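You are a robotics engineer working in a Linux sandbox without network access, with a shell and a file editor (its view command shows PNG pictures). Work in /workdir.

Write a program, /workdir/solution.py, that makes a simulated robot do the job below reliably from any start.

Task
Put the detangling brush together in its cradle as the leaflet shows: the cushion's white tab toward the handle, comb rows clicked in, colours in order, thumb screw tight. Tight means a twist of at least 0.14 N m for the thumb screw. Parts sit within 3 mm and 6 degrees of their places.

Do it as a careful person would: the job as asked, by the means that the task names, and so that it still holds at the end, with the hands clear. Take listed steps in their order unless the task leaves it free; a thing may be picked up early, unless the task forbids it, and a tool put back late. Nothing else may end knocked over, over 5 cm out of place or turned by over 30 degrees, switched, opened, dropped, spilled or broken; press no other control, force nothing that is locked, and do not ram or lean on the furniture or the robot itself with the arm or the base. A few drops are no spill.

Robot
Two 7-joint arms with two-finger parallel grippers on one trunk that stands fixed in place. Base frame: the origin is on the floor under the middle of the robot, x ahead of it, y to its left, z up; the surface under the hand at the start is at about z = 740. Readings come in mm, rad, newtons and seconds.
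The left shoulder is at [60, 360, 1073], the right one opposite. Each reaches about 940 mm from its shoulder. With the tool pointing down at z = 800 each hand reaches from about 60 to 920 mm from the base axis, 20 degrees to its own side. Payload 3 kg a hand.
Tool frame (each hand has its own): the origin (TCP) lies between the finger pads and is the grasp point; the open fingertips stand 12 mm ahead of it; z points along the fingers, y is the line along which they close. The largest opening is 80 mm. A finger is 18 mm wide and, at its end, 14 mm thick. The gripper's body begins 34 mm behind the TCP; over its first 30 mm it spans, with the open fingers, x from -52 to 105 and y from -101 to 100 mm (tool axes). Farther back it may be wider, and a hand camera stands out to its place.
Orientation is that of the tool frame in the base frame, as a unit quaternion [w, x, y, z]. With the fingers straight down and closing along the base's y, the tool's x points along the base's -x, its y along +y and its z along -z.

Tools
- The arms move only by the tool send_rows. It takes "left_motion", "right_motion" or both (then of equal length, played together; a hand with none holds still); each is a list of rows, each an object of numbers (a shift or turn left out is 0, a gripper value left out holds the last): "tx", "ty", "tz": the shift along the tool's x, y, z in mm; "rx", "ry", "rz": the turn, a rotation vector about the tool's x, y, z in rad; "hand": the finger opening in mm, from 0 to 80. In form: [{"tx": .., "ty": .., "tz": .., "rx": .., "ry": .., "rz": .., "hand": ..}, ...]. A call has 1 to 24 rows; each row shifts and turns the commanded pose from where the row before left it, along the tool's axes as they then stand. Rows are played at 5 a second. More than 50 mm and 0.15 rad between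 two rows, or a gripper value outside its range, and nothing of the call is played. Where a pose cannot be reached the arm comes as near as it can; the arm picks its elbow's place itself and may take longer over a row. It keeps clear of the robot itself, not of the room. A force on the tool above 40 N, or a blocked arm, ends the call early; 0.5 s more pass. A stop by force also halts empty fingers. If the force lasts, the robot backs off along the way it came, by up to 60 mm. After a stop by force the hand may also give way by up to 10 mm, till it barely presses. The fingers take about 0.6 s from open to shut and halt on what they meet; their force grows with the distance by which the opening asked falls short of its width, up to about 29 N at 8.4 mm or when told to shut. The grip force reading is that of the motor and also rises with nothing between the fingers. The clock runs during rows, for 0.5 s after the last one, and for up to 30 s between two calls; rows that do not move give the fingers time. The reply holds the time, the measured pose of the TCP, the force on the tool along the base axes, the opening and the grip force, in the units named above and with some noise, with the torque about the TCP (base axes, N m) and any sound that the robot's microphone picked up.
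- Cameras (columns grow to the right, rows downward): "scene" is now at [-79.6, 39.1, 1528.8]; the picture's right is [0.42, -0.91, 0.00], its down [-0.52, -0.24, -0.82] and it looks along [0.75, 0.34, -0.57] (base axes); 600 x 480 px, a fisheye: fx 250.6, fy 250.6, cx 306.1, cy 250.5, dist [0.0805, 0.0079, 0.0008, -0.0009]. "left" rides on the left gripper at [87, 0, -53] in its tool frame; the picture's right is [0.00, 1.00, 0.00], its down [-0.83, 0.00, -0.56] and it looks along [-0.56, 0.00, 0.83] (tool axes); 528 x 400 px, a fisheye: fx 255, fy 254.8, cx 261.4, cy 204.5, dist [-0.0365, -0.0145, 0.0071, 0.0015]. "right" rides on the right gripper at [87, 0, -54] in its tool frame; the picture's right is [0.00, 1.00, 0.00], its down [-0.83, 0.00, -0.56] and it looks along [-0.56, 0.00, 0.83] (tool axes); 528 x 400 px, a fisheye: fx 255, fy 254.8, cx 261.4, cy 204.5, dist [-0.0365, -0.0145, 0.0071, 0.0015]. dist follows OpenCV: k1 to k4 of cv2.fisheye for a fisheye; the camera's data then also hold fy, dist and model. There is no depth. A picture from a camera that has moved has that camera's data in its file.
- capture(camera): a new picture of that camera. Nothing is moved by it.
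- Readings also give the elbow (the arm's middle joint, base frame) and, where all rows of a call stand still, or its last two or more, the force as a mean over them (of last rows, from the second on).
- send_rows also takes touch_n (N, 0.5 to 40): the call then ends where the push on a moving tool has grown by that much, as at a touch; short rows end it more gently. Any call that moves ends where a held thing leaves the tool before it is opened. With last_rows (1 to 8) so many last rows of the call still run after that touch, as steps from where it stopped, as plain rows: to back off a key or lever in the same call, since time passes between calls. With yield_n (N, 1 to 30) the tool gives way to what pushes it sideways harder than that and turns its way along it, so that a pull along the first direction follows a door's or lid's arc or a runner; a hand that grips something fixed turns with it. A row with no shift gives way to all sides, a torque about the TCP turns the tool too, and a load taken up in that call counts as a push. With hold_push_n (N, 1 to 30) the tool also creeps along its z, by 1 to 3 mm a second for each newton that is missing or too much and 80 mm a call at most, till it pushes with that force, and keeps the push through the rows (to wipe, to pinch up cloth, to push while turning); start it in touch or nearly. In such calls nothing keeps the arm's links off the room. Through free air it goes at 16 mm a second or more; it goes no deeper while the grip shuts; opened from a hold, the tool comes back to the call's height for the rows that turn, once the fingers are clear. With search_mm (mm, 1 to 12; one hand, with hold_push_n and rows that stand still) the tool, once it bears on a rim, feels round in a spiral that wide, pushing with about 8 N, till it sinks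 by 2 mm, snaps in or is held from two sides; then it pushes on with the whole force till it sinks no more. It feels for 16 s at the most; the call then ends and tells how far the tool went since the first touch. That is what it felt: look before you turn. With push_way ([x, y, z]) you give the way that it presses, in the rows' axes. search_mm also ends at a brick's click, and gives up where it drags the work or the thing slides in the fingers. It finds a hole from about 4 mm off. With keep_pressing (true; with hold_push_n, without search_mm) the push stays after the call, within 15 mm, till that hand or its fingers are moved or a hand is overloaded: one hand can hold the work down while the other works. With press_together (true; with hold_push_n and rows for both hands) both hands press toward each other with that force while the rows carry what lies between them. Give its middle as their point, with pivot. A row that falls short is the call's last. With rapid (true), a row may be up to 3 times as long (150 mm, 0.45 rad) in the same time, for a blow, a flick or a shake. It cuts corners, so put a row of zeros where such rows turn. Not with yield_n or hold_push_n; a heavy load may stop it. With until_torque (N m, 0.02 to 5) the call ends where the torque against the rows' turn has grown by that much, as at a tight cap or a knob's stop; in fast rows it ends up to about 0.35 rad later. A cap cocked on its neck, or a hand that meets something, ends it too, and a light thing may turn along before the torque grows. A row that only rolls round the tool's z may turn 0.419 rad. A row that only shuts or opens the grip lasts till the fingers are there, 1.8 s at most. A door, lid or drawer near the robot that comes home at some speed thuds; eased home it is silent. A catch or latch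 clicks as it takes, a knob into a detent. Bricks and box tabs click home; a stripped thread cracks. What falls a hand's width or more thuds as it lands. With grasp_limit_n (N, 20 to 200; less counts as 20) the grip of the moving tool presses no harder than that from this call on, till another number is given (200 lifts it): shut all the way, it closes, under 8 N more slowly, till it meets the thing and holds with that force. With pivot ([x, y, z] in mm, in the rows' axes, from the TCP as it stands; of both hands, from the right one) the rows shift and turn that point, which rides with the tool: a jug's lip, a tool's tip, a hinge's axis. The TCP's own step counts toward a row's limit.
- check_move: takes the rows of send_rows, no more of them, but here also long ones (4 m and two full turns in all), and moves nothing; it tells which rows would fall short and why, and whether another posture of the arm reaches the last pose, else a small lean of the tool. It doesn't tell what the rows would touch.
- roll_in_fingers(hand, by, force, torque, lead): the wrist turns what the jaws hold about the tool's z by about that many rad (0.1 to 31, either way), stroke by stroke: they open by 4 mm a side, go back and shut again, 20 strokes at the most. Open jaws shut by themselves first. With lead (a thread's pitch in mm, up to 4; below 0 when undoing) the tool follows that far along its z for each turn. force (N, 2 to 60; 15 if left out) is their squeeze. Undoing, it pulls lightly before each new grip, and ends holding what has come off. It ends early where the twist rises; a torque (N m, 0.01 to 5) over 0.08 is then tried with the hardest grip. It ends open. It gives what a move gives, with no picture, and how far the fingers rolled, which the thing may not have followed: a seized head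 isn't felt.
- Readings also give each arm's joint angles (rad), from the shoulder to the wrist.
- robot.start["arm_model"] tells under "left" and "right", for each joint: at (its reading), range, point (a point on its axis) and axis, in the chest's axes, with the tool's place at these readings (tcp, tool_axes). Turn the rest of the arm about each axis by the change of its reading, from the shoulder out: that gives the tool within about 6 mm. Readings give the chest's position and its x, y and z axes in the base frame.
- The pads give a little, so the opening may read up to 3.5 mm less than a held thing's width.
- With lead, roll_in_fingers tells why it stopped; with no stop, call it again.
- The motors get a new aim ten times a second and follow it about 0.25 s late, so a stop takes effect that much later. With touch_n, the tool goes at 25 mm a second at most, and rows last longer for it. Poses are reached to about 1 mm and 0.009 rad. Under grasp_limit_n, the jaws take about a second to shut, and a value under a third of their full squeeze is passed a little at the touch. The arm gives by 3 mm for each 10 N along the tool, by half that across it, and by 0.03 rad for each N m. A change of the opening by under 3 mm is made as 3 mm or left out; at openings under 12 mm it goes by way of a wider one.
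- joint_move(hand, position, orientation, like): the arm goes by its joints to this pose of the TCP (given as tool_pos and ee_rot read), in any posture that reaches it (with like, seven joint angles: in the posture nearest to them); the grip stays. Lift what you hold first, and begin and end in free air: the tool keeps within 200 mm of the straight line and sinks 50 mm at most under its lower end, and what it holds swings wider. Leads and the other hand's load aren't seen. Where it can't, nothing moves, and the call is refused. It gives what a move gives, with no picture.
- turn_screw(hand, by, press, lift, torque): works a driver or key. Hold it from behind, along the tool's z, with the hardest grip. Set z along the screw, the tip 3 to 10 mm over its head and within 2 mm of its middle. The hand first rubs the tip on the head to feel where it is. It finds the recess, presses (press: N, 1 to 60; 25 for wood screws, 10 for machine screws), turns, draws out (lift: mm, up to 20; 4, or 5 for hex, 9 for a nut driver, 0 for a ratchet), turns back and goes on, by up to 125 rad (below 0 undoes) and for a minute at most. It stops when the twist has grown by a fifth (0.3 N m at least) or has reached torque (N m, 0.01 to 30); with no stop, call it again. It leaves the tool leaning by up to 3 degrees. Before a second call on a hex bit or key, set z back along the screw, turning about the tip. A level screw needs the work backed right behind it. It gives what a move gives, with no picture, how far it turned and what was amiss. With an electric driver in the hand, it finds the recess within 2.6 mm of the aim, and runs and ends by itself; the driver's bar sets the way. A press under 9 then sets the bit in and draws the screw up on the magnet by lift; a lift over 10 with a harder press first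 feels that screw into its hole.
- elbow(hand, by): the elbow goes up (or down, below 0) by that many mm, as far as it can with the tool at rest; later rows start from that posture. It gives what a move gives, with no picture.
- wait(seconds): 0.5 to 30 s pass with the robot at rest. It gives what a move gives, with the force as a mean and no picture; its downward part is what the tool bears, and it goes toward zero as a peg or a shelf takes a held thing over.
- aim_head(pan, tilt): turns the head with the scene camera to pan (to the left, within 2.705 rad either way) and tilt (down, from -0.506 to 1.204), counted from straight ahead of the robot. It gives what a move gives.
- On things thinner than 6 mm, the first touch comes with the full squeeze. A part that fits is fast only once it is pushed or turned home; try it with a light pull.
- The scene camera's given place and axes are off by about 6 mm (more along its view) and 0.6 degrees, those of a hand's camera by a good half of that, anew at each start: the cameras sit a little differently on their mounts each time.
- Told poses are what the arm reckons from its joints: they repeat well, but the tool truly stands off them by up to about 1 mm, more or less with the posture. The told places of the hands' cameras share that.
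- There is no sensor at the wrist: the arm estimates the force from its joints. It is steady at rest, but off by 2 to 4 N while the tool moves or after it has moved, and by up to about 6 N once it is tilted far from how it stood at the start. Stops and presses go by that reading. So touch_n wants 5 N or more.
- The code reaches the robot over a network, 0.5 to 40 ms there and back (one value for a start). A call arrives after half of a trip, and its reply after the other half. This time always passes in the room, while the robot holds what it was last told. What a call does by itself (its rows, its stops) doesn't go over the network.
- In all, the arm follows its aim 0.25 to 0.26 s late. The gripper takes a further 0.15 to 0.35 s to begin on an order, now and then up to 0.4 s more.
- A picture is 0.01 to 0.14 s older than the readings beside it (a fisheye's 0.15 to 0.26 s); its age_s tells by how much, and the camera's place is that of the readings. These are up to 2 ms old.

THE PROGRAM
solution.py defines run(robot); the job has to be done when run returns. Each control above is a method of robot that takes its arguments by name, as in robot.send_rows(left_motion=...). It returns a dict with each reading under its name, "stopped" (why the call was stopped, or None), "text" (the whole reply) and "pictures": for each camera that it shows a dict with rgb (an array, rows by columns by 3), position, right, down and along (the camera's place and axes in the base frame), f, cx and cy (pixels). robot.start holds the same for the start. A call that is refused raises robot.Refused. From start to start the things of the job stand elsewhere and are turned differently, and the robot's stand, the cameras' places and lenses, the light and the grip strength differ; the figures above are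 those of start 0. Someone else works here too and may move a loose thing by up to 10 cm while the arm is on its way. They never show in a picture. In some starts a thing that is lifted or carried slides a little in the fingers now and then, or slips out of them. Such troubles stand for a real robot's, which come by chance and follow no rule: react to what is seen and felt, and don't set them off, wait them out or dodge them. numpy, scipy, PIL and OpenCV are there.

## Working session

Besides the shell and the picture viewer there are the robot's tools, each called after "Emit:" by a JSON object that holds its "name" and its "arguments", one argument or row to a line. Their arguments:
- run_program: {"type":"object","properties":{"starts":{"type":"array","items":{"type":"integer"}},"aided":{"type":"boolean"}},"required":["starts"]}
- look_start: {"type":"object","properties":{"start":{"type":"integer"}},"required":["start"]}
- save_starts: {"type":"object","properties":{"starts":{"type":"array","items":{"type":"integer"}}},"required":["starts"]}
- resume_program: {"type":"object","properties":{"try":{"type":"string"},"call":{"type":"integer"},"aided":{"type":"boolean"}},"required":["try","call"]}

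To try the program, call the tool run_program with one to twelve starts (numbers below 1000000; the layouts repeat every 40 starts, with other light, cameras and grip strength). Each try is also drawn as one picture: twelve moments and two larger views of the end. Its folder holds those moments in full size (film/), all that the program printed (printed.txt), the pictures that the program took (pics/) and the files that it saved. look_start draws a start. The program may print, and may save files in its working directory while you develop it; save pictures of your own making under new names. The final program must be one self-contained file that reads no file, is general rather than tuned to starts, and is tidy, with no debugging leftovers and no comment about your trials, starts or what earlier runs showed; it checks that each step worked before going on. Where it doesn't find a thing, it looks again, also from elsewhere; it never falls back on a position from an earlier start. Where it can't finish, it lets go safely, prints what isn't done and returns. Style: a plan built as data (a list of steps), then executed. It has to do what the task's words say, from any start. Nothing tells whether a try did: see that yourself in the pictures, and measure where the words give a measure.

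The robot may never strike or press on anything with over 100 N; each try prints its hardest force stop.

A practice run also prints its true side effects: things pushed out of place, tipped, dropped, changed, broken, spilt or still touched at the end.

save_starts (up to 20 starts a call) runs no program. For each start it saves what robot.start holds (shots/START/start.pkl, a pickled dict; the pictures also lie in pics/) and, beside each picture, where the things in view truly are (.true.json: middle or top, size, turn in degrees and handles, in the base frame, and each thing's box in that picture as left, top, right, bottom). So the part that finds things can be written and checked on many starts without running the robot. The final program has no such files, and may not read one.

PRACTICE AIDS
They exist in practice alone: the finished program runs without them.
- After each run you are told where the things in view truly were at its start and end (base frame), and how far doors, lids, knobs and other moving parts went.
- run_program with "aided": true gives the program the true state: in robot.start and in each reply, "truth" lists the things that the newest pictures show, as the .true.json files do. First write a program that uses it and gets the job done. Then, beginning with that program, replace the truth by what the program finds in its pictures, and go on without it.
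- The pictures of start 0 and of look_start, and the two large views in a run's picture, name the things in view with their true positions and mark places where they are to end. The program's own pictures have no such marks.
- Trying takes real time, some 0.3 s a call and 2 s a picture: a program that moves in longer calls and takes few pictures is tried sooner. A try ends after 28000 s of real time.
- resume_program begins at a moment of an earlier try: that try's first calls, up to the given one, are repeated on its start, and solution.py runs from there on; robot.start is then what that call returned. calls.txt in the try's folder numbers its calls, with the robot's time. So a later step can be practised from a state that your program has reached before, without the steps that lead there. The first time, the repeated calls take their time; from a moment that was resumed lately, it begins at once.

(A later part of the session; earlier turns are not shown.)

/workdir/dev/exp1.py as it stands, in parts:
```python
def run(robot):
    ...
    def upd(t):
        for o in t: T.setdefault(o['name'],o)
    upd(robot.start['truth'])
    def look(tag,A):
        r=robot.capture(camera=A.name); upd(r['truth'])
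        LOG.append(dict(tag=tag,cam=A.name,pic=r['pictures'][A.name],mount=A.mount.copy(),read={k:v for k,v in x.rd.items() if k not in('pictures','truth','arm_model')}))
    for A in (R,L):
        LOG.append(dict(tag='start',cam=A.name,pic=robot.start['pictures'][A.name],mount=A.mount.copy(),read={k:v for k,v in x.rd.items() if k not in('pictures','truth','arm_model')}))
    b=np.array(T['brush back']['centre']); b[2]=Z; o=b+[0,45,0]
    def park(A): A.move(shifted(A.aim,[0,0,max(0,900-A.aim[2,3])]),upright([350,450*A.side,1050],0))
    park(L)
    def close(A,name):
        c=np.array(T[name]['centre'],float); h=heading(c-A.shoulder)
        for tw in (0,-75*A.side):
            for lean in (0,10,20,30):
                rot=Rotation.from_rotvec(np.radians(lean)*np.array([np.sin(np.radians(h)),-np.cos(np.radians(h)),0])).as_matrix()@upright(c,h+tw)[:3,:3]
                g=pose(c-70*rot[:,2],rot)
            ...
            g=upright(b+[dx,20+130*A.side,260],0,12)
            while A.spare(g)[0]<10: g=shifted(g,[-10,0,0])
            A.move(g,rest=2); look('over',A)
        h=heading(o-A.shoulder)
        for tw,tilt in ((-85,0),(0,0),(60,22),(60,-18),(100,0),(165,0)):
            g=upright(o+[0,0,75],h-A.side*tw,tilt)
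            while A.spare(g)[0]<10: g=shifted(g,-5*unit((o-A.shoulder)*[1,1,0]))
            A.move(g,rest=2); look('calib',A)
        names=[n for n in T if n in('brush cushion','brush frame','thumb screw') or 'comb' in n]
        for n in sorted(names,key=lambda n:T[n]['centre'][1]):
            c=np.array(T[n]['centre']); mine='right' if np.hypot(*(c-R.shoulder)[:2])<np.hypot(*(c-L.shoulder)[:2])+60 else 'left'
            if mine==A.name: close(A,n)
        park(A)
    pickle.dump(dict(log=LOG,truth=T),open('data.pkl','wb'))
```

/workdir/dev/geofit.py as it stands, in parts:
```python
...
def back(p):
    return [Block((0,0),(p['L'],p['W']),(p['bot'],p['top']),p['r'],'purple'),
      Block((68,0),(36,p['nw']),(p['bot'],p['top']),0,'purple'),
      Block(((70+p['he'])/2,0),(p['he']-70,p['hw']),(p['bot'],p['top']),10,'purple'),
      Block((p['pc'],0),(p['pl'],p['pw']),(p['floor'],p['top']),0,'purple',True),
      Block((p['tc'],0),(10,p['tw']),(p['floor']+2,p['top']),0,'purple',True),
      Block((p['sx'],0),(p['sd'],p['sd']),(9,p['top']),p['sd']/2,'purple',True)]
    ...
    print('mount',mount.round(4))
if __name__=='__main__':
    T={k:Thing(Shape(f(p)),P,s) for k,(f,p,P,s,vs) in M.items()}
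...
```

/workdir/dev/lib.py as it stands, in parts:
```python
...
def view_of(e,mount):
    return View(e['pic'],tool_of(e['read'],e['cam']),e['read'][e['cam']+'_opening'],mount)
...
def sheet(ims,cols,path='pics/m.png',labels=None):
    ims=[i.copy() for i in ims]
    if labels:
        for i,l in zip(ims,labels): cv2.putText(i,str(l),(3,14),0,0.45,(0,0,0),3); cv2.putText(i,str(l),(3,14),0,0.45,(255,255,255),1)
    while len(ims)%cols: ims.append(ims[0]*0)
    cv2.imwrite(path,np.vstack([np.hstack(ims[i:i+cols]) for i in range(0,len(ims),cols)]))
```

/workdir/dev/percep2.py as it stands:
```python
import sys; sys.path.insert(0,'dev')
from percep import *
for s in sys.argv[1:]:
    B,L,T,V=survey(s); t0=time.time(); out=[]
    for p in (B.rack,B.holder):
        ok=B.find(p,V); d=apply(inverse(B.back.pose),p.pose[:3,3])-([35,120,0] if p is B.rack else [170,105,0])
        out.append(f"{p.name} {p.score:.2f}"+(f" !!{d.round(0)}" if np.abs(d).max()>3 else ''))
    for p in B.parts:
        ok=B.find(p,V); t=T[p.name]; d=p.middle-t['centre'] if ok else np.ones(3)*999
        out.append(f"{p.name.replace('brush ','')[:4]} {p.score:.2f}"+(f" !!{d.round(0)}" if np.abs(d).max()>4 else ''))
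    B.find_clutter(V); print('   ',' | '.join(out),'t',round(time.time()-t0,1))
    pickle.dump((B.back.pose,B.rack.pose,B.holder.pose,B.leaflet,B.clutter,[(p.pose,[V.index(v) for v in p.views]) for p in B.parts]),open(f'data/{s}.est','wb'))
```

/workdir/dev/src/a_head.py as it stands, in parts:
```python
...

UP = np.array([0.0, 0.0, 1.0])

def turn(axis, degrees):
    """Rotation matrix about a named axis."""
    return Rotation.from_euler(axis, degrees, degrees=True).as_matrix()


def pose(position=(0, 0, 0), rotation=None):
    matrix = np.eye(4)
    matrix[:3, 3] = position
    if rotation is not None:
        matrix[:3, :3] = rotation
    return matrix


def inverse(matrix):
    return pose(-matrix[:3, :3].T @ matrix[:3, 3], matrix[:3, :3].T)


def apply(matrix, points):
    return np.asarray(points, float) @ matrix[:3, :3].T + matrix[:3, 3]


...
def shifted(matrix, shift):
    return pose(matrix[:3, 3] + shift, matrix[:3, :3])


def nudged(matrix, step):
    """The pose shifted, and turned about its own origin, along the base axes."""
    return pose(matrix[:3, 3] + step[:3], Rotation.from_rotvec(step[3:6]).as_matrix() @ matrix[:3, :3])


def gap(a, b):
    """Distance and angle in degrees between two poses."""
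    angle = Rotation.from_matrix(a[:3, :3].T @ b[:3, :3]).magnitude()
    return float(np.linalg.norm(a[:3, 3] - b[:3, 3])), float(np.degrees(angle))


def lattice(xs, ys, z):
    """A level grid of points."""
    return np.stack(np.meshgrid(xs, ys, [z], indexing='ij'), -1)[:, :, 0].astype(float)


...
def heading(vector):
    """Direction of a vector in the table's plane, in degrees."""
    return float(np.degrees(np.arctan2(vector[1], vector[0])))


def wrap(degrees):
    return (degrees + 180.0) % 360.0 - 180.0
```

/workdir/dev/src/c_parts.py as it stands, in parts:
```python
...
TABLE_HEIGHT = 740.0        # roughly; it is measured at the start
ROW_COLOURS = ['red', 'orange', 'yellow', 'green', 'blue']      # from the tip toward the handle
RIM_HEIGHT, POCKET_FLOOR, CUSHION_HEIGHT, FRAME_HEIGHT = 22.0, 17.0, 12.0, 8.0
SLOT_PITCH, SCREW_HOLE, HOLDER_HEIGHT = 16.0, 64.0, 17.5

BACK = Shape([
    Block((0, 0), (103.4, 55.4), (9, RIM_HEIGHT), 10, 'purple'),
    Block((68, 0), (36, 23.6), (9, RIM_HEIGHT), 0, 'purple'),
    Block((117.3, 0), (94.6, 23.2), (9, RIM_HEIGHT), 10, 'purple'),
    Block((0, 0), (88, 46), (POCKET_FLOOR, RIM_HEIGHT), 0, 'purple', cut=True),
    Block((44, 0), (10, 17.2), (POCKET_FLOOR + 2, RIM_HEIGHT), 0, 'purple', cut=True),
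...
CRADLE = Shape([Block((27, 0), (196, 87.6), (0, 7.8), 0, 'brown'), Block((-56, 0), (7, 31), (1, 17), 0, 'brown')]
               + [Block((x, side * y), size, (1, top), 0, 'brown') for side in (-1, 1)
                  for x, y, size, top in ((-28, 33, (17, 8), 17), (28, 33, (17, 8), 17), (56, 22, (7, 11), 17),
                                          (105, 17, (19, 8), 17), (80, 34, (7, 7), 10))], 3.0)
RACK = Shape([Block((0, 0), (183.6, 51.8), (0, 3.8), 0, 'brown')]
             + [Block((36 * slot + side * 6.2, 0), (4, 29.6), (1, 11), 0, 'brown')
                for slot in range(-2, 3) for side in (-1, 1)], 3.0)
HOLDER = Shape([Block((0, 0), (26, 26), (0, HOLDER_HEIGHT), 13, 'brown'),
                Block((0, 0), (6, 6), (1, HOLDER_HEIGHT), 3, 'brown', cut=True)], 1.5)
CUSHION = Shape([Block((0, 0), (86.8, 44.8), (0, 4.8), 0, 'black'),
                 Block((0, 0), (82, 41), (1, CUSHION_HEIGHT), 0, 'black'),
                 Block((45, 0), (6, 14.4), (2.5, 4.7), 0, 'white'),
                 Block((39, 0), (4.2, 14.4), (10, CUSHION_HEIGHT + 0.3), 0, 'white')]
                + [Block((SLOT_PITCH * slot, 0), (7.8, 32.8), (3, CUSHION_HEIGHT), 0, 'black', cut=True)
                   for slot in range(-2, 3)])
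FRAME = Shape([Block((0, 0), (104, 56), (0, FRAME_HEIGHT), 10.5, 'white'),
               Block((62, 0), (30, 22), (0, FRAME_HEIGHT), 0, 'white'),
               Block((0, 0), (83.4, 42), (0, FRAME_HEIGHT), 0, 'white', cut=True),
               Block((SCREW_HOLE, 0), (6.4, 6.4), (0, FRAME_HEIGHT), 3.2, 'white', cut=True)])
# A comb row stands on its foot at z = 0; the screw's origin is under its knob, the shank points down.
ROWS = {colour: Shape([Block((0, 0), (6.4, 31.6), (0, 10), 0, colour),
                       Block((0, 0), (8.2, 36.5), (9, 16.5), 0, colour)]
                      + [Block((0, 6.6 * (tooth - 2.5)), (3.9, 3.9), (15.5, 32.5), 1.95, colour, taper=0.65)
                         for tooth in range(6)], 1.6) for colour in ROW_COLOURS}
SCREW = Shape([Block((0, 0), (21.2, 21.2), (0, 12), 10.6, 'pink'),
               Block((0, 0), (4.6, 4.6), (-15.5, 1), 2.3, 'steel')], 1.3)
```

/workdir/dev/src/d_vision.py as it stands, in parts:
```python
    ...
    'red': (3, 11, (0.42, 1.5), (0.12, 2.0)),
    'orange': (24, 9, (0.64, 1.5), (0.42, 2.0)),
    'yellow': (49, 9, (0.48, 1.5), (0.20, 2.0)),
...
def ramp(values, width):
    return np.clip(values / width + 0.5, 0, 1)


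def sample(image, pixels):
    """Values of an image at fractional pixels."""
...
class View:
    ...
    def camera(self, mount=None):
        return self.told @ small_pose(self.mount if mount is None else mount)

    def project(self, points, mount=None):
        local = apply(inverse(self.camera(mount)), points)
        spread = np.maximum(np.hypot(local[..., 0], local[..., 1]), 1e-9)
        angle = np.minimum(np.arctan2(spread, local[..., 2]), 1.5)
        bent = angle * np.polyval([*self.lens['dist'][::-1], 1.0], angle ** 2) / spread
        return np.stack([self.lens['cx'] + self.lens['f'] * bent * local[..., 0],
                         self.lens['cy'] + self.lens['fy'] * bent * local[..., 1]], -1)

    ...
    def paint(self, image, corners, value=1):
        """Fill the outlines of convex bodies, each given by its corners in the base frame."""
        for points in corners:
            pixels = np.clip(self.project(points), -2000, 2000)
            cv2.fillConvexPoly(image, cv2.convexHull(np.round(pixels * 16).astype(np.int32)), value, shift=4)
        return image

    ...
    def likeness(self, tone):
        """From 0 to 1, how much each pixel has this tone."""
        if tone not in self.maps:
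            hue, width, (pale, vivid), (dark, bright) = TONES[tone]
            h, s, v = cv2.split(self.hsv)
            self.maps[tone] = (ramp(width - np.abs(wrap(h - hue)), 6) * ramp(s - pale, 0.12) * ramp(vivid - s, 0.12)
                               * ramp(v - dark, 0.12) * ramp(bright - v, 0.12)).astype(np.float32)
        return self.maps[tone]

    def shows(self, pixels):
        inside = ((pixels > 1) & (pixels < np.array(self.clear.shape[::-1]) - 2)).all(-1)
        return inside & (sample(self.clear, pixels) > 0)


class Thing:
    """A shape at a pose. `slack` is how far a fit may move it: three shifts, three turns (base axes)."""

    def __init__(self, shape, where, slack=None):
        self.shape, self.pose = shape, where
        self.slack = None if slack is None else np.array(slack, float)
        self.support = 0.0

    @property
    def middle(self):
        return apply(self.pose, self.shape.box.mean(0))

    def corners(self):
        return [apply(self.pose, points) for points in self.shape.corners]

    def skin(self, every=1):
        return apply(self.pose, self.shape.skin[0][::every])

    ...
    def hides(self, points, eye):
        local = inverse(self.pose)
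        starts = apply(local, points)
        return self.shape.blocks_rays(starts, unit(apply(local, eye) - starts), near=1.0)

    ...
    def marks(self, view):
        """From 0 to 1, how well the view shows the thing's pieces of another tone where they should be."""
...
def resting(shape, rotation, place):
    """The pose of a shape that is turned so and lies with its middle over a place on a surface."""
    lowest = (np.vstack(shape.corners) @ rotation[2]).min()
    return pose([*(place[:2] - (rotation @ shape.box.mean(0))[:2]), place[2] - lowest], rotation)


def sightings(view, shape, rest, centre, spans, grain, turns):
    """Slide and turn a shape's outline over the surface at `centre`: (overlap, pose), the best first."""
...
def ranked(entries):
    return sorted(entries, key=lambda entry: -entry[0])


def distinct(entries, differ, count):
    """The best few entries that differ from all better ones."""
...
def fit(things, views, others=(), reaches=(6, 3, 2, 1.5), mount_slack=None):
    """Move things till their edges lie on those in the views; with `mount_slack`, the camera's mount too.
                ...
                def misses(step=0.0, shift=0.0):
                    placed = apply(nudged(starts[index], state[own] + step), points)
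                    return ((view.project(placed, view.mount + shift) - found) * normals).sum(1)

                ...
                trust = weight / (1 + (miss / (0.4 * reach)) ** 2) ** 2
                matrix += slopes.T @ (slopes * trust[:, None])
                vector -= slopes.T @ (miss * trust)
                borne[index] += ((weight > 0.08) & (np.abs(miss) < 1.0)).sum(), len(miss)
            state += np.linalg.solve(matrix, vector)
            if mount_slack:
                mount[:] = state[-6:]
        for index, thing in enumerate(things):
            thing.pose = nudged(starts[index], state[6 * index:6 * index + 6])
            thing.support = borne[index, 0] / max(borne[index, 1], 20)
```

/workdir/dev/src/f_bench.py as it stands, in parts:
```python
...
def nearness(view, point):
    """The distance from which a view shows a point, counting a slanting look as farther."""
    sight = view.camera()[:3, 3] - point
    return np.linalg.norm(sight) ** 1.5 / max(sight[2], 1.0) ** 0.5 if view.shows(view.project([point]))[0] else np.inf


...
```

View /workdir/pics/m.png

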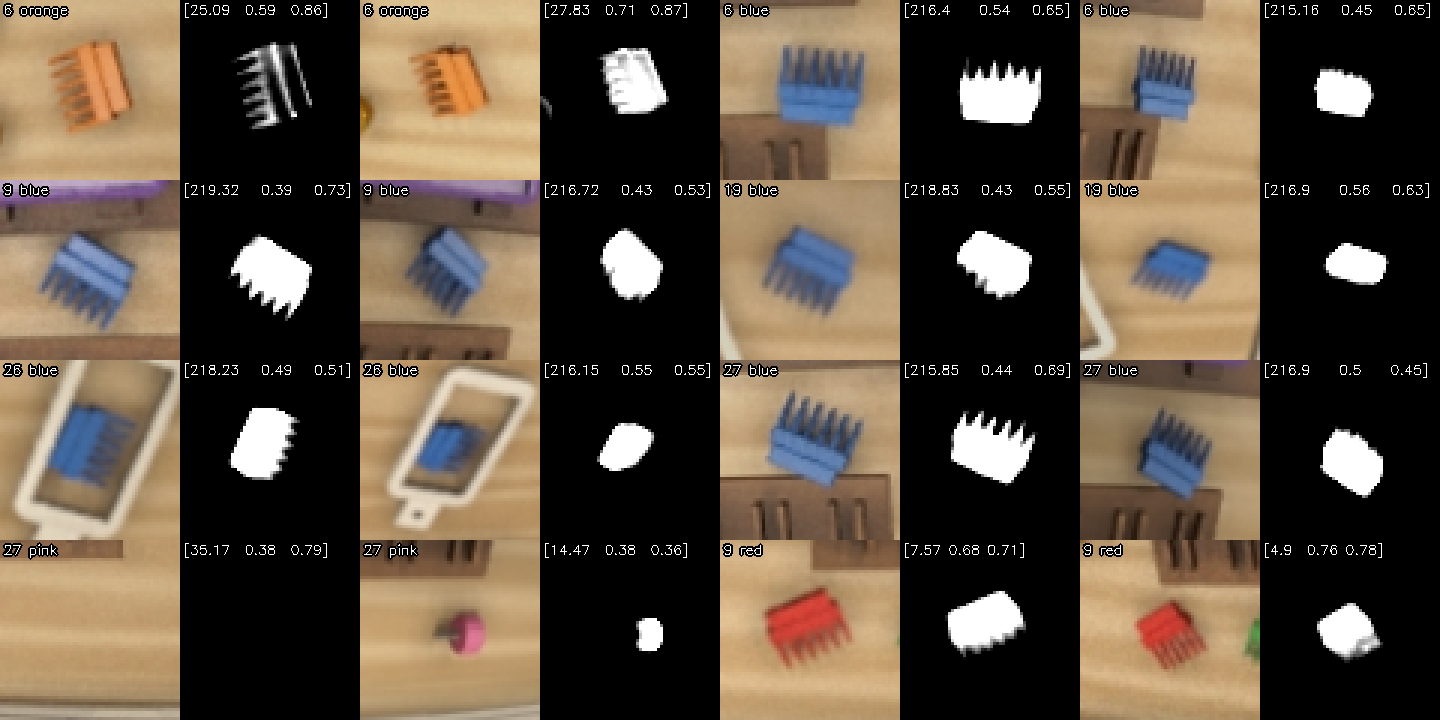

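```bash
cd /workdir; cat > /tmp/d.py <<'EOF'
import sys; sys.path.insert(0,'dev')
from lib import *
D=pickle.load(open('data/27.pkl','rb')); ims=[];lab=[]
x,y=np.meshgrid(np.arange(860,640,-1.),np.arange(60,-240,-1.),indexing='ij')
for i,e in enumerate(D['log']):
    v=view_of(e,np.zeros(6))
    if v.shows(v.project([[766,-91,750]]))[0] and nearness(v,np.array([766,-91,750]))<520:
        ims.append(np.clip(sample(v.rgb,v.project(np.stack([x,y,x*0+745],-1)))[:,:,::-1],0,255).astype(np.uint8)); lab.append(f"{i} {e['tag']} {e['cam'][0]} {e['read']['time_s']}")
sheet(ims,5,labels=lab)
EOF
python3 /tmp/d.py
```

```text
(no output)
```

View /workdir/pics/m.png

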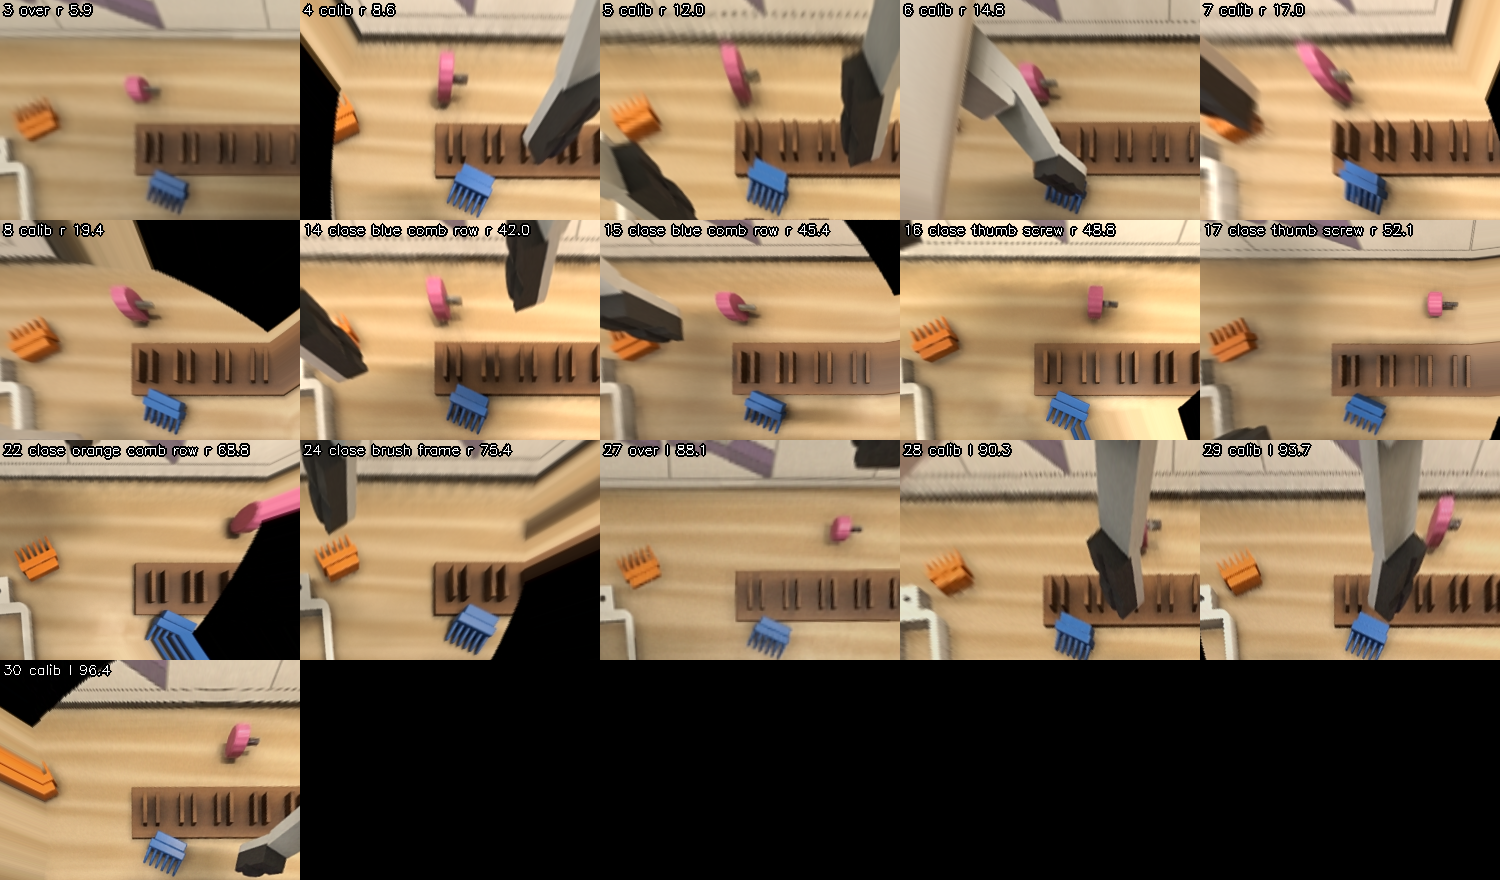

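```bash
cd /workdir
python3 - <<'EOF'
p='dev/src/d_vision.py'; s=open(p).read()
s=s.replace("'orange': (24, 9, (0.64, 1.5), (0.42, 2.0)),","'orange': (23, 8, (0.64, 1.5), (0.42, 2.0)),")
s=s.replace('''            h, s, v = cv2.split(self.hsv)
''','''            h, s, v = cv2.split(self.hsv)
            if pale > 0.4:      # glare pales a vivid colour, but brightens it as well
                s = s * np.clip(1.45 * v, 1.0, 1.2)
''')
s=s.replace('''    """A shape at a pose. `slack` is how far a fit may move it: three shifts, three turns (base axes)."""

    def __init__(self, shape, where, slack=None):
        self.shape, self.pose = shape, where
''','''    """A shape at a pose. `slack` is how far a fit may move it: three shifts and three turns along `axes`."""

    def __init__(self, shape, where, slack=None, axes=LEVEL):
        self.shape, self.pose, self.axes = shape, where, axes
''')
s=s.replace("nudged(starts[index], state[own] + step)","nudged(starts[index], state[own] + step, things[index].axes)").replace("nudged(starts[index], state[6 * index:6 * index + 6])","nudged(starts[index], state[6 * index:6 * index + 6], thing.axes)")
open(p,'w').write(s)
p='dev/src/a_head.py'; s=open(p).read()
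s=s.replace('''def nudged(matrix, step):
    """The pose shifted, and turned about its own origin, along the base axes."""
    return pose(matrix[:3, 3] + step[:3], Rotation.from_rotvec(step[3:6]).as_matrix() @ matrix[:3, :3])''','''def nudged(matrix, step, axes):
    """The pose shifted, and turned about its own origin, along these axes."""
    return pose(matrix[:3, 3] + axes @ step[:3], Rotation.from_rotvec(axes @ step[3:6]).as_matrix() @ matrix[:3, :3])''')
s=s.replace("UP = np.array([0.0, 0.0, 1.0])","LEVEL = np.eye(3)\nX, Y, UP = LEVEL")
s=s.replace("X, Y, UP = LEVEL","AHEAD, LEFT, UP = LEVEL")
open(p,'w').write(s)

p='dev/src/c_parts.py'; s=open(p).read()
s+='''
# A hold: the point between the pads and the line along which they close (part's frame), the part's
# width there, how far the fingertips reach below the point, and a cost for being a worse hold.
Hold = namedtuple('Hold', 'point axis width depth cost')
ROW_HOLDS = ([Hold((0, 0, 12.75 + aside), LEFT, 36.5, depth, 0.8 * abs(aside) + cost)
              for aside in (0, 4, -4, 7.5, -7.5) for depth, cost in ((2.8, 0), (0.9, 7), (-0.6, 14))]
             + [Hold((0, aside, 16.25), UP, 32.5, 2.8, 8 + 0.5 * abs(aside)) for aside in (0, 6, -6, 11, -11)])
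CUSHION_HOLDS = [Hold((aside, 0, 8.5), LEFT, 41, 1.5, 0.3 * abs(aside)) for aside in (0, 15, -15, 28, -28)]
FRAME_HOLDS = ([Hold((aside, 0, 4), LEFT, 56, 2, 0.2 * abs(aside - 5)) for aside in (5, 28, -15, -30)]
               + [Hold((66, 0, 4), LEFT, 22, 2, 12), Hold((-46.85, 0, 4), AHEAD, 10.3, 2, 16)]
               + [Hold((aside, side * 24.5, 4), LEFT, 7, 2, 16) for aside in (0, 20, -20) for side in (-1, 1)])
SCREW_HOLDS = ([Hold((0, 0, 6 + aside), turn('z', yaw) @ LEFT, 21.2, depth, abs(aside) + cost)
                for yaw in (0, 45, 90, 135) for aside in (0, 5, -5) for depth, cost in ((7, 0), (4, 3), (2.5, 9))]
               + [Hold((0, 0, -1.75), UP, 27.5, 5, 15)])

# A kind of part: its shape; the ways it can lie, the usual one first; its holds; the way of lying and the
# hold from which it is fitted; the thing it goes into and its pose there; how deep it enters; the push.
Kind = namedtuple('Kind', 'shape rests holds ready fitting seat home entry push',
                  defaults=((LEVEL,), (), 0, None, None, None, 0.0, 0.0))
ON_SIDE = turn('y', 90)
KIT = {
    'brush back': Kind(BACK), 'rack': Kind(RACK), 'holder': Kind(HOLDER),
    'cushion': Kind(CUSHION, (LEVEL,), CUSHION_HOLDS, 0, CUSHION_HOLDS[0],
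                    'brush back', pose([0, 0, POCKET_FLOOR]), 5.0, 10.0),
    **{colour + ' row': Kind(ROWS[colour], (ON_SIDE, LEVEL, turn('x', 90)), ROW_HOLDS, 1,
                             Hold((0, 0, 12.75), LEFT, 36.5, 1.5, 0),
                             'cushion', pose([SLOT_PITCH * (slot - 2), 0, 3]), 9.0, 24.0)
       for slot, colour in enumerate(ROW_COLOURS)},
    'frame': Kind(FRAME, (LEVEL,), FRAME_HOLDS, 0, FRAME_HOLDS[0],
                  'cushion', pose([0, 0, RIM_HEIGHT - POCKET_FLOOR]), 7.0, 10.0),
    'thumb screw': Kind(SCREW, (ON_SIDE, turn('y', 180), turn('y', 40)), SCREW_HOLDS, None, None,
                        'frame', pose([SCREW_HOLE, 0, FRAME_HEIGHT + THREAD_LENGTH]), 9.5, 6.0),
}
'''
s=s.replace("SLOT_PITCH, SCREW_HOLE, HOLDER_HEIGHT = 16.0, 64.0, 17.5","SLOT_PITCH, SCREW_HOLE, HOLDER_HEIGHT = 16.0, 64.0, 17.5\nTHREAD_LENGTH, THREAD_PITCH = 6.0, 1.0")
open(p,'w').write(s)
EOF
cat > dev/src/f_bench.py <<'EOF'

# ---------------------------------------------------------------- the bench

ON_TABLE = [4, 4, 0.01, 1e-4, 1e-4, 0.15]       # slack of a thing that lies flat
PROPPED = [4, 4, 4, 0.15, 0.15, 0.15]           # slack of a thing that may lean on another
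WORK_AREA = (330, 430)                          # half spans round the brush in which parts are sought
CLOSE = 260.0                                   # nearness from which a view shows how a part lies
LEAST_OVERLAP = 0.35
LEAFLET_LEAN = 33.0                             # degrees from upright


class Part(Thing):
    """A thing of the kit. Its pose is None while it is in a hand or isn't found."""

    def __init__(self, name):
        self.name, self.kind = name, KIT[name]
        super().__init__(self.kind.shape, None)
        self.views = []         # the closest views of it since it last moved
        self.sure = False       # whether it has been seen from close by, or put down, since
        self.fitted = False
        self.failed = []        # grasps that didn't work, in its own frame

    def posture(self):
        """The nearest way of lying, as its number, and the degrees by which the part is off it."""
        angles = [np.degrees(np.arccos(np.clip(rest[2] @ self.pose[2, :3], -1, 1))) for rest in self.kind.rests]
        return int(np.argmin(angles)), min(angles)

    def laid_flat(self, surface):
        """The pose that the part would settle into on a level surface."""
        lean = Rotation.align_vectors([UP], [self.pose[:3, :3] @ self.kind.rests[self.posture()[0]][2]])[0]
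        return resting(self.shape, lean.as_matrix() @ self.pose[:3, :3], [*self.middle[:2], surface])

    def mean_overlap(self):
        shares = [(self.overlap(view), nearness(view, self.middle) ** -2) for view in self.views]
        shares = [(share, weight) for share, weight in shares if share is not None]
        return sum(share * weight for share, weight in shares) / (sum(weight for _, weight in shares) + 1e-12)


def nearness(view, point):
    """The distance from which a view shows a point, counting a slanting look as farther."""
    sight = view.camera()[:3, 3] - point
    return np.linalg.norm(sight) ** 1.5 / max(sight[2], 1.0) ** 0.5 if view.shows(view.project([point]))[0] else np.inf


def closest(views, point):
    """The three views that show a point best, less those that are much worse than the first."""
    views = sorted(views, key=lambda view: nearness(view, point))[:3]
    return [view for view in views if nearness(view, point) < 2.5 * nearness(views[0], point)]


class Bench:
    """What the pictures have told of the table: the kit, the leaflet behind it and other things."""

    def __init__(self):
        self.table = TABLE_HEIGHT
        self.parts = {name: Part(name) for name in KIT}
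        self.back = self.parts['brush back']
        self.leaflet = None                                     # a point of its foot and the way behind it
        self.clutter, self.large = np.zeros((0, 2)), np.zeros(0, bool)
        self.wood = None                                        # outline of the wooden top

    def things(self, *without):
        """All that has a known place, but for those named."""
        known = [part for part in self.parts.values() if part.pose is not None and part not in without]
        return known + [Thing(CRADLE, self.back.pose)] * (self.back in known)

    def loose(self):
        return [part for part in self.parts.values() if part.kind.seat and not part.fitted]

    def surface(self, part):
        return self.table + (BACK.box[0, 2] if part is self.back else 0.0)

    def before_leaflet(self, points):
        """How far points lie before the foot of the leaflet."""
        return np.inf if self.leaflet is None else (self.leaflet[0] - points[..., :2]) @ self.leaflet[1]

    def on_wood(self, point):
        """How far a point lies inside the wooden top."""
        return cv2.pointPolygonTest(self.wood, (float(point[0]), float(point[1])), True)

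    def settle(self, part, reaches=(5, 3, 2, 1.5)):
        """Fit a part to its views: flat on the table, unless it lies on or against something."""
        others = self.things(part)
        flat = Thing(part.shape, part.laid_flat(self.surface(part)))
        propped = part in self.loose() and any(other.distance(flat.skin(5)).min() < 0.5 for other in others)
        if not propped:
            part.pose = flat.pose
        part.slack = np.array(PROPPED if propped else ON_TABLE, float)
        fit([part], part.views, others, reaches)
        part.pose = shifted(part.pose, UP * max(0.0, self.table - part.skin(5)[:, 2].min()))

    def identify(self, part, views, place):
        """The likeliest pose of a part near a place: its overlap, the pose and the views that gave it."""
        views = closest(views, place)
        if not views:
            return 0.0, None, []
        close = nearness(views[0], place) < CLOSE
        span = np.ptp(part.shape.box, axis=0).max() / 2 + 30
        found = ranked((overlap * (0.85 if number else 1.0), guess)
                       for number, rest in enumerate(part.kind.rests[:3 if close else 2])
                       for overlap, guess in sightings(views[0], part.shape, rest, place, (span, span), span / 40, 6))
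        trials = [(0.0, 0.0, None, [])]
        for overlap, guess in distinct(found, lambda a, b: gap(a[1], b[1])[1] > 40, 5 if close else 2):
            if overlap > max(0.2, 0.7 * found[0][0]):
                part.pose, part.views = guess, views[:1]
                self.settle(part, (6, 4, 2.5))
                part.views = views
                self.settle(part)
                overlap = part.mean_overlap()
                merit = overlap + close * part.support + 0.5 * part.marks(views[0]) - 0.1 * (part.posture()[0] > 0)
                trials.append((merit, overlap, part.pose, views))
        return ranked(trials)[0][1:]

    def likelihood(self, part, place):
        """Less than 1 for a place where something else would explain a patch of the part's tone."""
        alike = [thing for thing in self.things(part) if thing.shape.tone == part.shape.tone]
        taken = (any(thing.distance(place[None])[0] < 10 for thing in alike)
                 or (np.linalg.norm(self.clutter[self.large] - place[:2], axis=1) < 8).any())
        return 0.0 if self.before_leaflet(place) < 0 else 0.55 if taken else 1.0

    def find(self, part, views, centre=None, spans=WORK_AREA):
        """Seek a part in these views, the newest last; its pose is None if they don't show it."""
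        centre = np.array([*(self.back.middle if centre is None else centre)[:2], self.surface(part)])
        found = [(overlap, np.append(apply(guess, part.shape.box.mean(0))[:2], centre[2])) for view in views
                 for overlap, guess in sightings(view, part.shape, part.kind.rests[0], centre, spans, 3.0, 15)
                 if overlap > 0.15]
        found = ranked((overlap * self.likelihood(part, place), place) for overlap, place in found)
        trials = [(LEAST_OVERLAP, None, [])]
        for overlap, place in distinct(found, lambda a, b: np.linalg.norm(a[1] - b[1]) > 30, 3):
            if overlap > 0.6 * found[0][0]:
                gone = [index for index, view in enumerate(views) if self.shows_empty(view, part, place)]
                overlap, where, seen = self.identify(part, views[max(gone, default=-1) + 1:], place)
                trials.append((overlap * self.likelihood(part, place), where, seen))
        part.score, part.pose, part.views = ranked(trials)[0]
        part.sure = part.pose is not None and nearness(part.views[0], part.middle) < CLOSE
        return part.pose is not None

    def in_sight(self, view, points, *without):
        """Whether a view shows most of these points, with nothing in the way."""
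        seen = view.shows(view.project(points))
        for thing in self.things(*without):
            seen[seen] = ~thing.hides(points[seen], view.camera()[:3, 3])
        return seen.mean() > 0.7

    def shows_empty(self, view, part, place):
        """Whether a view has a clear sight of a place and shows none of the part's tone there."""
        span = min(np.ptp(part.shape.box, axis=0)[1], 60) / 2 + 4
        points = place + lattice(*[np.linspace(-span, span, 12)] * 2, 6).reshape(-1, 3)
        return (nearness(view, place) < 700 and self.in_sight(view, points, part)
                and sample(view.likeness(part.shape.tone), view.project(points)).mean() < 0.03)

    def observe(self, view):
        """Bring the loose parts up to date with a new view."""
        for part in self.loose():
            if part.pose is None or not self.in_sight(view, part.skin(60), part):
                continue
            distance, overlap = nearness(view, part.middle), part.overlap(view)
            if distance > 2 * CLOSE or overlap is None:
                continue
            if overlap < (LEAST_OVERLAP if part.sure and distance < CLOSE else 0.1):
                self.find(part, [view], part.middle, (140, 140))
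            elif distance < CLOSE and part.sure:
                part.views = closest(part.views + [view], part.middle)
                self.settle(part)
            elif distance < CLOSE:
                self.find(part, part.views + [view], part.middle, (50, 50))

    def find_leaflet(self, views):
        """Find the line behind the brush at which the wood gives way to white paper."""
        best = 0.0
        for yaw in np.arange(-8.0, 8.1, 1.0):
            axes = turn('z', yaw) @ self.back.pose[:3, :3]
            points = self.back.pose[:3, 3] + lattice(np.arange(-130, 131, 10), np.arange(150, 360), 0) @ axes.T
            paper, count = 0.0, 1e-6
            for view in views:
                pixels = view.project(points)
                seen = view.shows(pixels)
                paper += (seen * sample(view.likeness('white') - view.likeness('wood'), pixels)).sum(0)
                count += seen.sum(0)
            rise = np.convolve(paper / count, np.r_[np.ones(6), -np.ones(6)], 'valid')
            if rise.max() > best:
                best, self.leaflet = rise.max(), (points[len(points) // 2, rise.argmax() + 5, :2], axes[:2, 1])

    def find_clutter(self, views):
        """Note the wooden top, the spots that coloured things outside the kit take up, and which are large."""
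        points = lattice(np.arange(-280, 300, 4), np.arange(-560, 560, 4), 0) + [*self.back.middle[:2], self.table]
        foreign, wood, count = 0.0, 0.0, 1e-6
        for view in views:
            known = view.paint(np.zeros_like(view.clear), [c for thing in self.things() for c in thing.corners()])
            vivid = ramp(view.hsv[..., 1] - 0.33, 0.1) * ramp(view.hsv[..., 2] - 0.12, 0.1) * (1 - view.likeness('wood'))
            pixels = view.project(points)
            seen = view.shows(pixels)
            foreign += seen * sample(vivid * (1 - cv2.dilate(known, np.ones((7, 7), np.uint8))), pixels)
            wood += seen * sample(view.likeness('wood') * (view.hsv[..., 2] > 0.45), pixels)
            count += seen
        self.wood = cv2.convexHull(points[ndimage.binary_opening(wood / count > 0.6, np.ones((9, 9)))][:, :2].astype(np.float32))
        taken = ndimage.binary_opening((foreign / count > 0.55) & (self.before_leaflet(points) > 0), np.ones((3, 3)))
        labels, _ = ndimage.label(ndimage.binary_closing(taken, np.ones((3, 3))))
        self.clutter, self.large = points[labels > 0][:, :2], np.bincount(labels.ravel())[labels[labels > 0]] > 170

    def take_stock(self, views):
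        """Find all that isn't yet known in views of the whole table."""
        if self.leaflet is None:
            self.find_leaflet(views)
        for parts in ([self.parts['rack'], self.parts['holder']], self.loose()):
            for part in parts:
                if part.pose is None:
                    self.find(part, views)
            self.find_clutter(views)
EOF
cat > dev/percep.py <<'EOF'
import sys,time; sys.path.insert(0,'dev')
import numpy as np; np.set_printoptions(suppress=True)
from lib import *
def tname(n): return {'cushion':'brush cushion','frame':'brush frame'}.get(n,n.replace(' row',' comb row'))
def survey(s,verbose=False):
    D=pickle.load(open(f'data/{s}.pkl','rb')); L=D['log']; T=D['truth']; M={'left':np.zeros(6),'right':np.zeros(6)}
    for e in L: e['v']=view_of(e,M[e['cam']])
    B=Bench()
    B.find(B.back,[e['v'] for e in L if e['tag']=='start'],[600,0],(350,500)); tb=np.array(T['brush back']['centre'])+[0,56.5,-15]
    for cam in ('right','left'):
        V=[e['v'] for e in L if e['tag']=='calib' and e['cam']==cam]
        b=Thing(BACK,B.back.pose,[5,5,.3,.003,.003,.05]); fit([b],V,reaches=(12,8,5,3,2,1.5,1.5),mount_slack=[4,4,4,.008,.008,.008])
        if cam=='right': B.back.pose=b.pose
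    V=[e['v'] for e in L if e['tag']=='over']
    B.take_stock(V)
    return B,L,T,V
def report(B,T,tol):
    out=[]
    for n,ref in (('rack',[35,120,0]),('holder',[170,105,0])):
        p=B.parts[n]; d=apply(inverse(B.back.pose),p.pose[:3,3])-ref if p.pose is not None else np.ones(3)*999
        if np.abs(d).max()>3: out.append(f"{n} !!{d.round(0)}")
    for p in B.loose():
        t=T[tname(p.name)]; ok=p.pose is not None; d=p.middle-t['centre'] if ok else np.ones(3)*999
        tilt=np.degrees(np.arccos(p.pose[2,2])) if ok else 0; dy=wrap(heading(p.pose[:3,1])-90-t['yaw']+(180 if t['tilt']>20 else 0)) if ok else 0
        bad=np.abs(d).max()>tol or tol<3 and (abs(tilt-t['tilt'])>4 or abs(dy)>5 and abs(t['tilt']-90)<4 or abs(dy)>5 and t['tilt']==0)
        out.append(f"{p.name[:4]} {p.score:.2f}"+(f"/{p.support:.2f}" if tol<3 else '')+(f" !!{d.round(1)} tilt {tilt:.0f}/{t['tilt']} dyaw {dy:.0f}" if bad else ''))
    return ' | '.join(out)
if __name__=='__main__':
  for s in sys.argv[1:]:
    t0=time.time(); B,L,T,V=survey(s); print(s,report(B,T,5),'t',round(time.time()-t0)); t0=time.time()
    for e in L:
        if e['tag'].startswith('close'): B.observe(e['v'])
    print('   close',report(B,T,2),'t',round(time.time()-t0),flush=True)
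    pickle.dump(dict(poses={n:p.pose for n,p in B.parts.items()},leaflet=B.leaflet,clutter=B.clutter,large=B.large,wood=B.wood),open(f'data/{s}.est','wb'))
EOF
rm dev/percep2.py; export OMP_NUM_THREADS=1
(python3 dev/percep.py 10 5 2 6 9 13 16 > /tmp/a.txt 2>&1 &  python3 dev/percep.py 11 19 26 23 25 27 39 > /tmp/b.txt 2>&1; wait); cat /tmp/a.txt /tmp/b.txt
```

```text
10 cush 0.79 | red  0.83 | oran 0.76 | yell 0.88 | gree 0.85 | blue 0.71 | fram 0.72 | thum 0.61 t 21
   close cush 0.80/0.89 | red  0.95/0.85 | oran 0.87/0.81 | yell 0.95/0.70 | gree 0.90/0.80 | blue 0.80/0.58 | fram 0.75/0.77 | thum 0.72/0.51 t 16
5 cush 0.84 | red  0.71 | oran 0.70 | yell 0.92 | gree 0.86 | blue 0.63 | fram 0.74 | thum 0.60 t 20
   close cush 0.91/0.91 | red  0.93/0.80 | oran 0.56/0.74 | yell 0.98/0.72 | gree 0.85/0.75 !![-0.3 -0.3  0.2] tilt 90/88 dyaw -77 | blue 0.78/0.88 | fram 0.83/0.73 | thum 0.66/0.42 t 14
2 cush 0.86 | red  0.73 | oran 0.76 | yell 0.86 | gree 0.91 | blue 0.70 | fram 0.71 !![0.  0.8 5.7] tilt 5/0 dyaw 0 | thum 0.57 t 24
   close cush 0.90/0.93 | red  0.89/0.89 | oran 0.89/0.80 | yell 0.94/0.69 | gree 0.97/0.69 | blue 0.79/0.84 | fram 0.82/0.63 | thum 0.60/0.55 t 16
6 holder !![999. 999. 999.] | cush 0.83 | red  0.71 | oran 0.68 | yell 0.93 | gree 0.85 | blue 0.72 | fram 0.69 | thum 0.64 !![-12.1   4.4  -1.3] tilt 76/90 dyaw -86 t 21
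   close holder !![999. 999. 999.] | cush 0.86/0.82 | red  0.89/0.73 | oran 0.79/0.72 | yell 0.92/0.77 | gree 0.90/0.72 | blue 0.79/0.75 | fram 0.75/0.75 | thum 0.66/0.44 !![ 0.2  0.7 -0.4] tilt 90/90 dyaw 89 t 12
9 cush 0.86 | red  0.66 | oran 0.81 | yell 0.93 | gree 0.75 | blue 0.66 | fram 0.71 | thum 0.54 !![ 5.1  2.8 -0.4] tilt 90/90 dyaw -44 t 20
   close cush 0.90/0.85 | red  0.89/0.73 | oran 0.83/0.75 | yell 0.96/0.80 | gree 0.85/0.63 | blue 0.79/0.63 | fram 0.74/0.71 | thum 0.63/0.40 t 14
13 cush 0.82 | red  0.68 | oran 0.73 | yell 0.88 | gree 0.80 | blue 0.60 | fram 0.65 | thum 0.45 t 20
   close cush 0.86/0.80 | red  0.90/0.75 | oran 0.90/0.79 | yell 0.97/0.67 | gree 0.85/0.67 | blue 0.83/0.57 | fram 0.66/0.73 | thum 0.54/0.49 t 13
16 cush 0.84 | red  0.74 | oran 0.72 | yell 0.92 | gree 0.84 !![ 5.7 -1.7  0.5] tilt 95/102 dyaw -9 | blue 0.66 | fram 0.68 | thum 0.77 t 21
   close cush 0.92/0.86 | red  0.99/0.77 | oran 0.71/0.84 | yell 0.98/0.68 | gree 0.91/0.79 | blue 0.76/0.76 | fram 0.76/0.72 | thum 0.76/0.64 t 14
11 cush 0.88 | red  0.76 | oran 0.76 | yell 0.92 | gree 0.83 | blue 0.63 !![1.2 1.  9.2] tilt 0/75 dyaw 178 | fram 0.77 | thum 0.60 !![-7.5 -1.7 -3.5] tilt 90/180 dyaw -131 t 20
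   close cush 0.92/0.85 | red  0.88/0.74 | oran 0.80/0.73 | yell 0.95/0.62 | gree 0.96/0.78 | blue 0.82/0.70 | fram 0.79/0.64 | thum 0.52/0.24 !![-4.4 -9.4 -3.4] tilt 90/180 dyaw -85 t 14
19 cush 0.85 | red  0.75 | oran 0.71 | yell 0.87 | gree 0.80 | blue 0.58 | fram 0.75 | thum 0.78 !![-6.8  1.9  6.4] tilt 101/37 dyaw -36 t 20
   close cush 0.90/0.66 | red  0.92/0.65 | oran 0.81/0.65 | yell 0.94/0.71 | gree 0.87/0.68 | blue 0.88/0.78 | fram 0.77/0.59 | thum 0.78/0.68 t 14
26 cush 0.82 | red  0.69 | oran 0.75 | yell 0.91 | gree 0.79 | blue 0.62 | fram 0.62 | thum 0.47 t 23
   close cush 0.89/0.83 | red  0.88/0.80 | oran 0.86/0.80 | yell 0.94/0.70 | gree 0.95/0.79 | blue 0.71/0.82 | fram 0.52/0.74 | thum 0.63/0.60 t 14
23 cush 0.87 | red  0.75 | oran 0.79 | yell 0.89 | gree 0.83 | blue 0.70 | fram 0.73 | thum 0.59 !![-14.8  -1.4  -0.5] tilt 90/90 dyaw -151 t 20
   close cush 0.94/0.89 | red  0.94/0.69 | oran 0.76/0.78 | yell 0.96/0.74 | gree 0.95/0.65 | blue 0.95/0.81 | fram 0.82/0.79 | thum 0.83/0.52 t 12
25 cush 0.86 | red  0.74 | oran 0.76 | yell 0.93 | gree 0.87 | blue 0.69 | fram 0.60 !![ 0.6 -1.3 10.2] tilt 0/0 dyaw -0 | thum 0.66 t 19
   close cush 0.95/0.91 | red  0.95/0.75 | oran 0.94/0.84 | yell 0.98/0.82 | gree 0.97/0.75 | blue 0.93/0.65 | fram 0.67/0.78 | thum 0.57/0.41 !![-3.2 15.2 -0.5] tilt 90/90 dyaw 179 t 12
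27 cush 0.86 | red  0.68 | oran 0.75 | yell 0.93 | gree 0.82 | blue 0.66 | fram 0.70 | thum 0.62 !![  3.7 -96.9  -0.4] tilt 90/90 dyaw -19 t 20
   close cush 0.93/0.95 | red  0.84/0.82 !![-0.7  2.5  0.1] tilt 90/90 dyaw 0 | oran 0.92/0.90 | yell 0.75/0.25 !![2.8 0.2 0.1] tilt 90/90 dyaw 21 | gree 0.96/0.80 | blue 0.82/0.81 | fram 0.73/0.64 | thum 0.35/0.56 !![999. 999. 999.] tilt 0/90 dyaw 0 t 13
39 cush 0.87 | red  0.90 | oran 0.76 | yell 0.90 | gree 0.86 | blue 0.67 | fram 0.71 | thum 0.59 t 21
   close cush 0.87/0.85 | red  0.95/0.71 | oran 0.86/0.73 | yell 0.97/0.87 | gree 0.95/0.74 | blue 0.91/0.79 | fram 0.82/0.69 | thum 0.62/0.61 t 13
```

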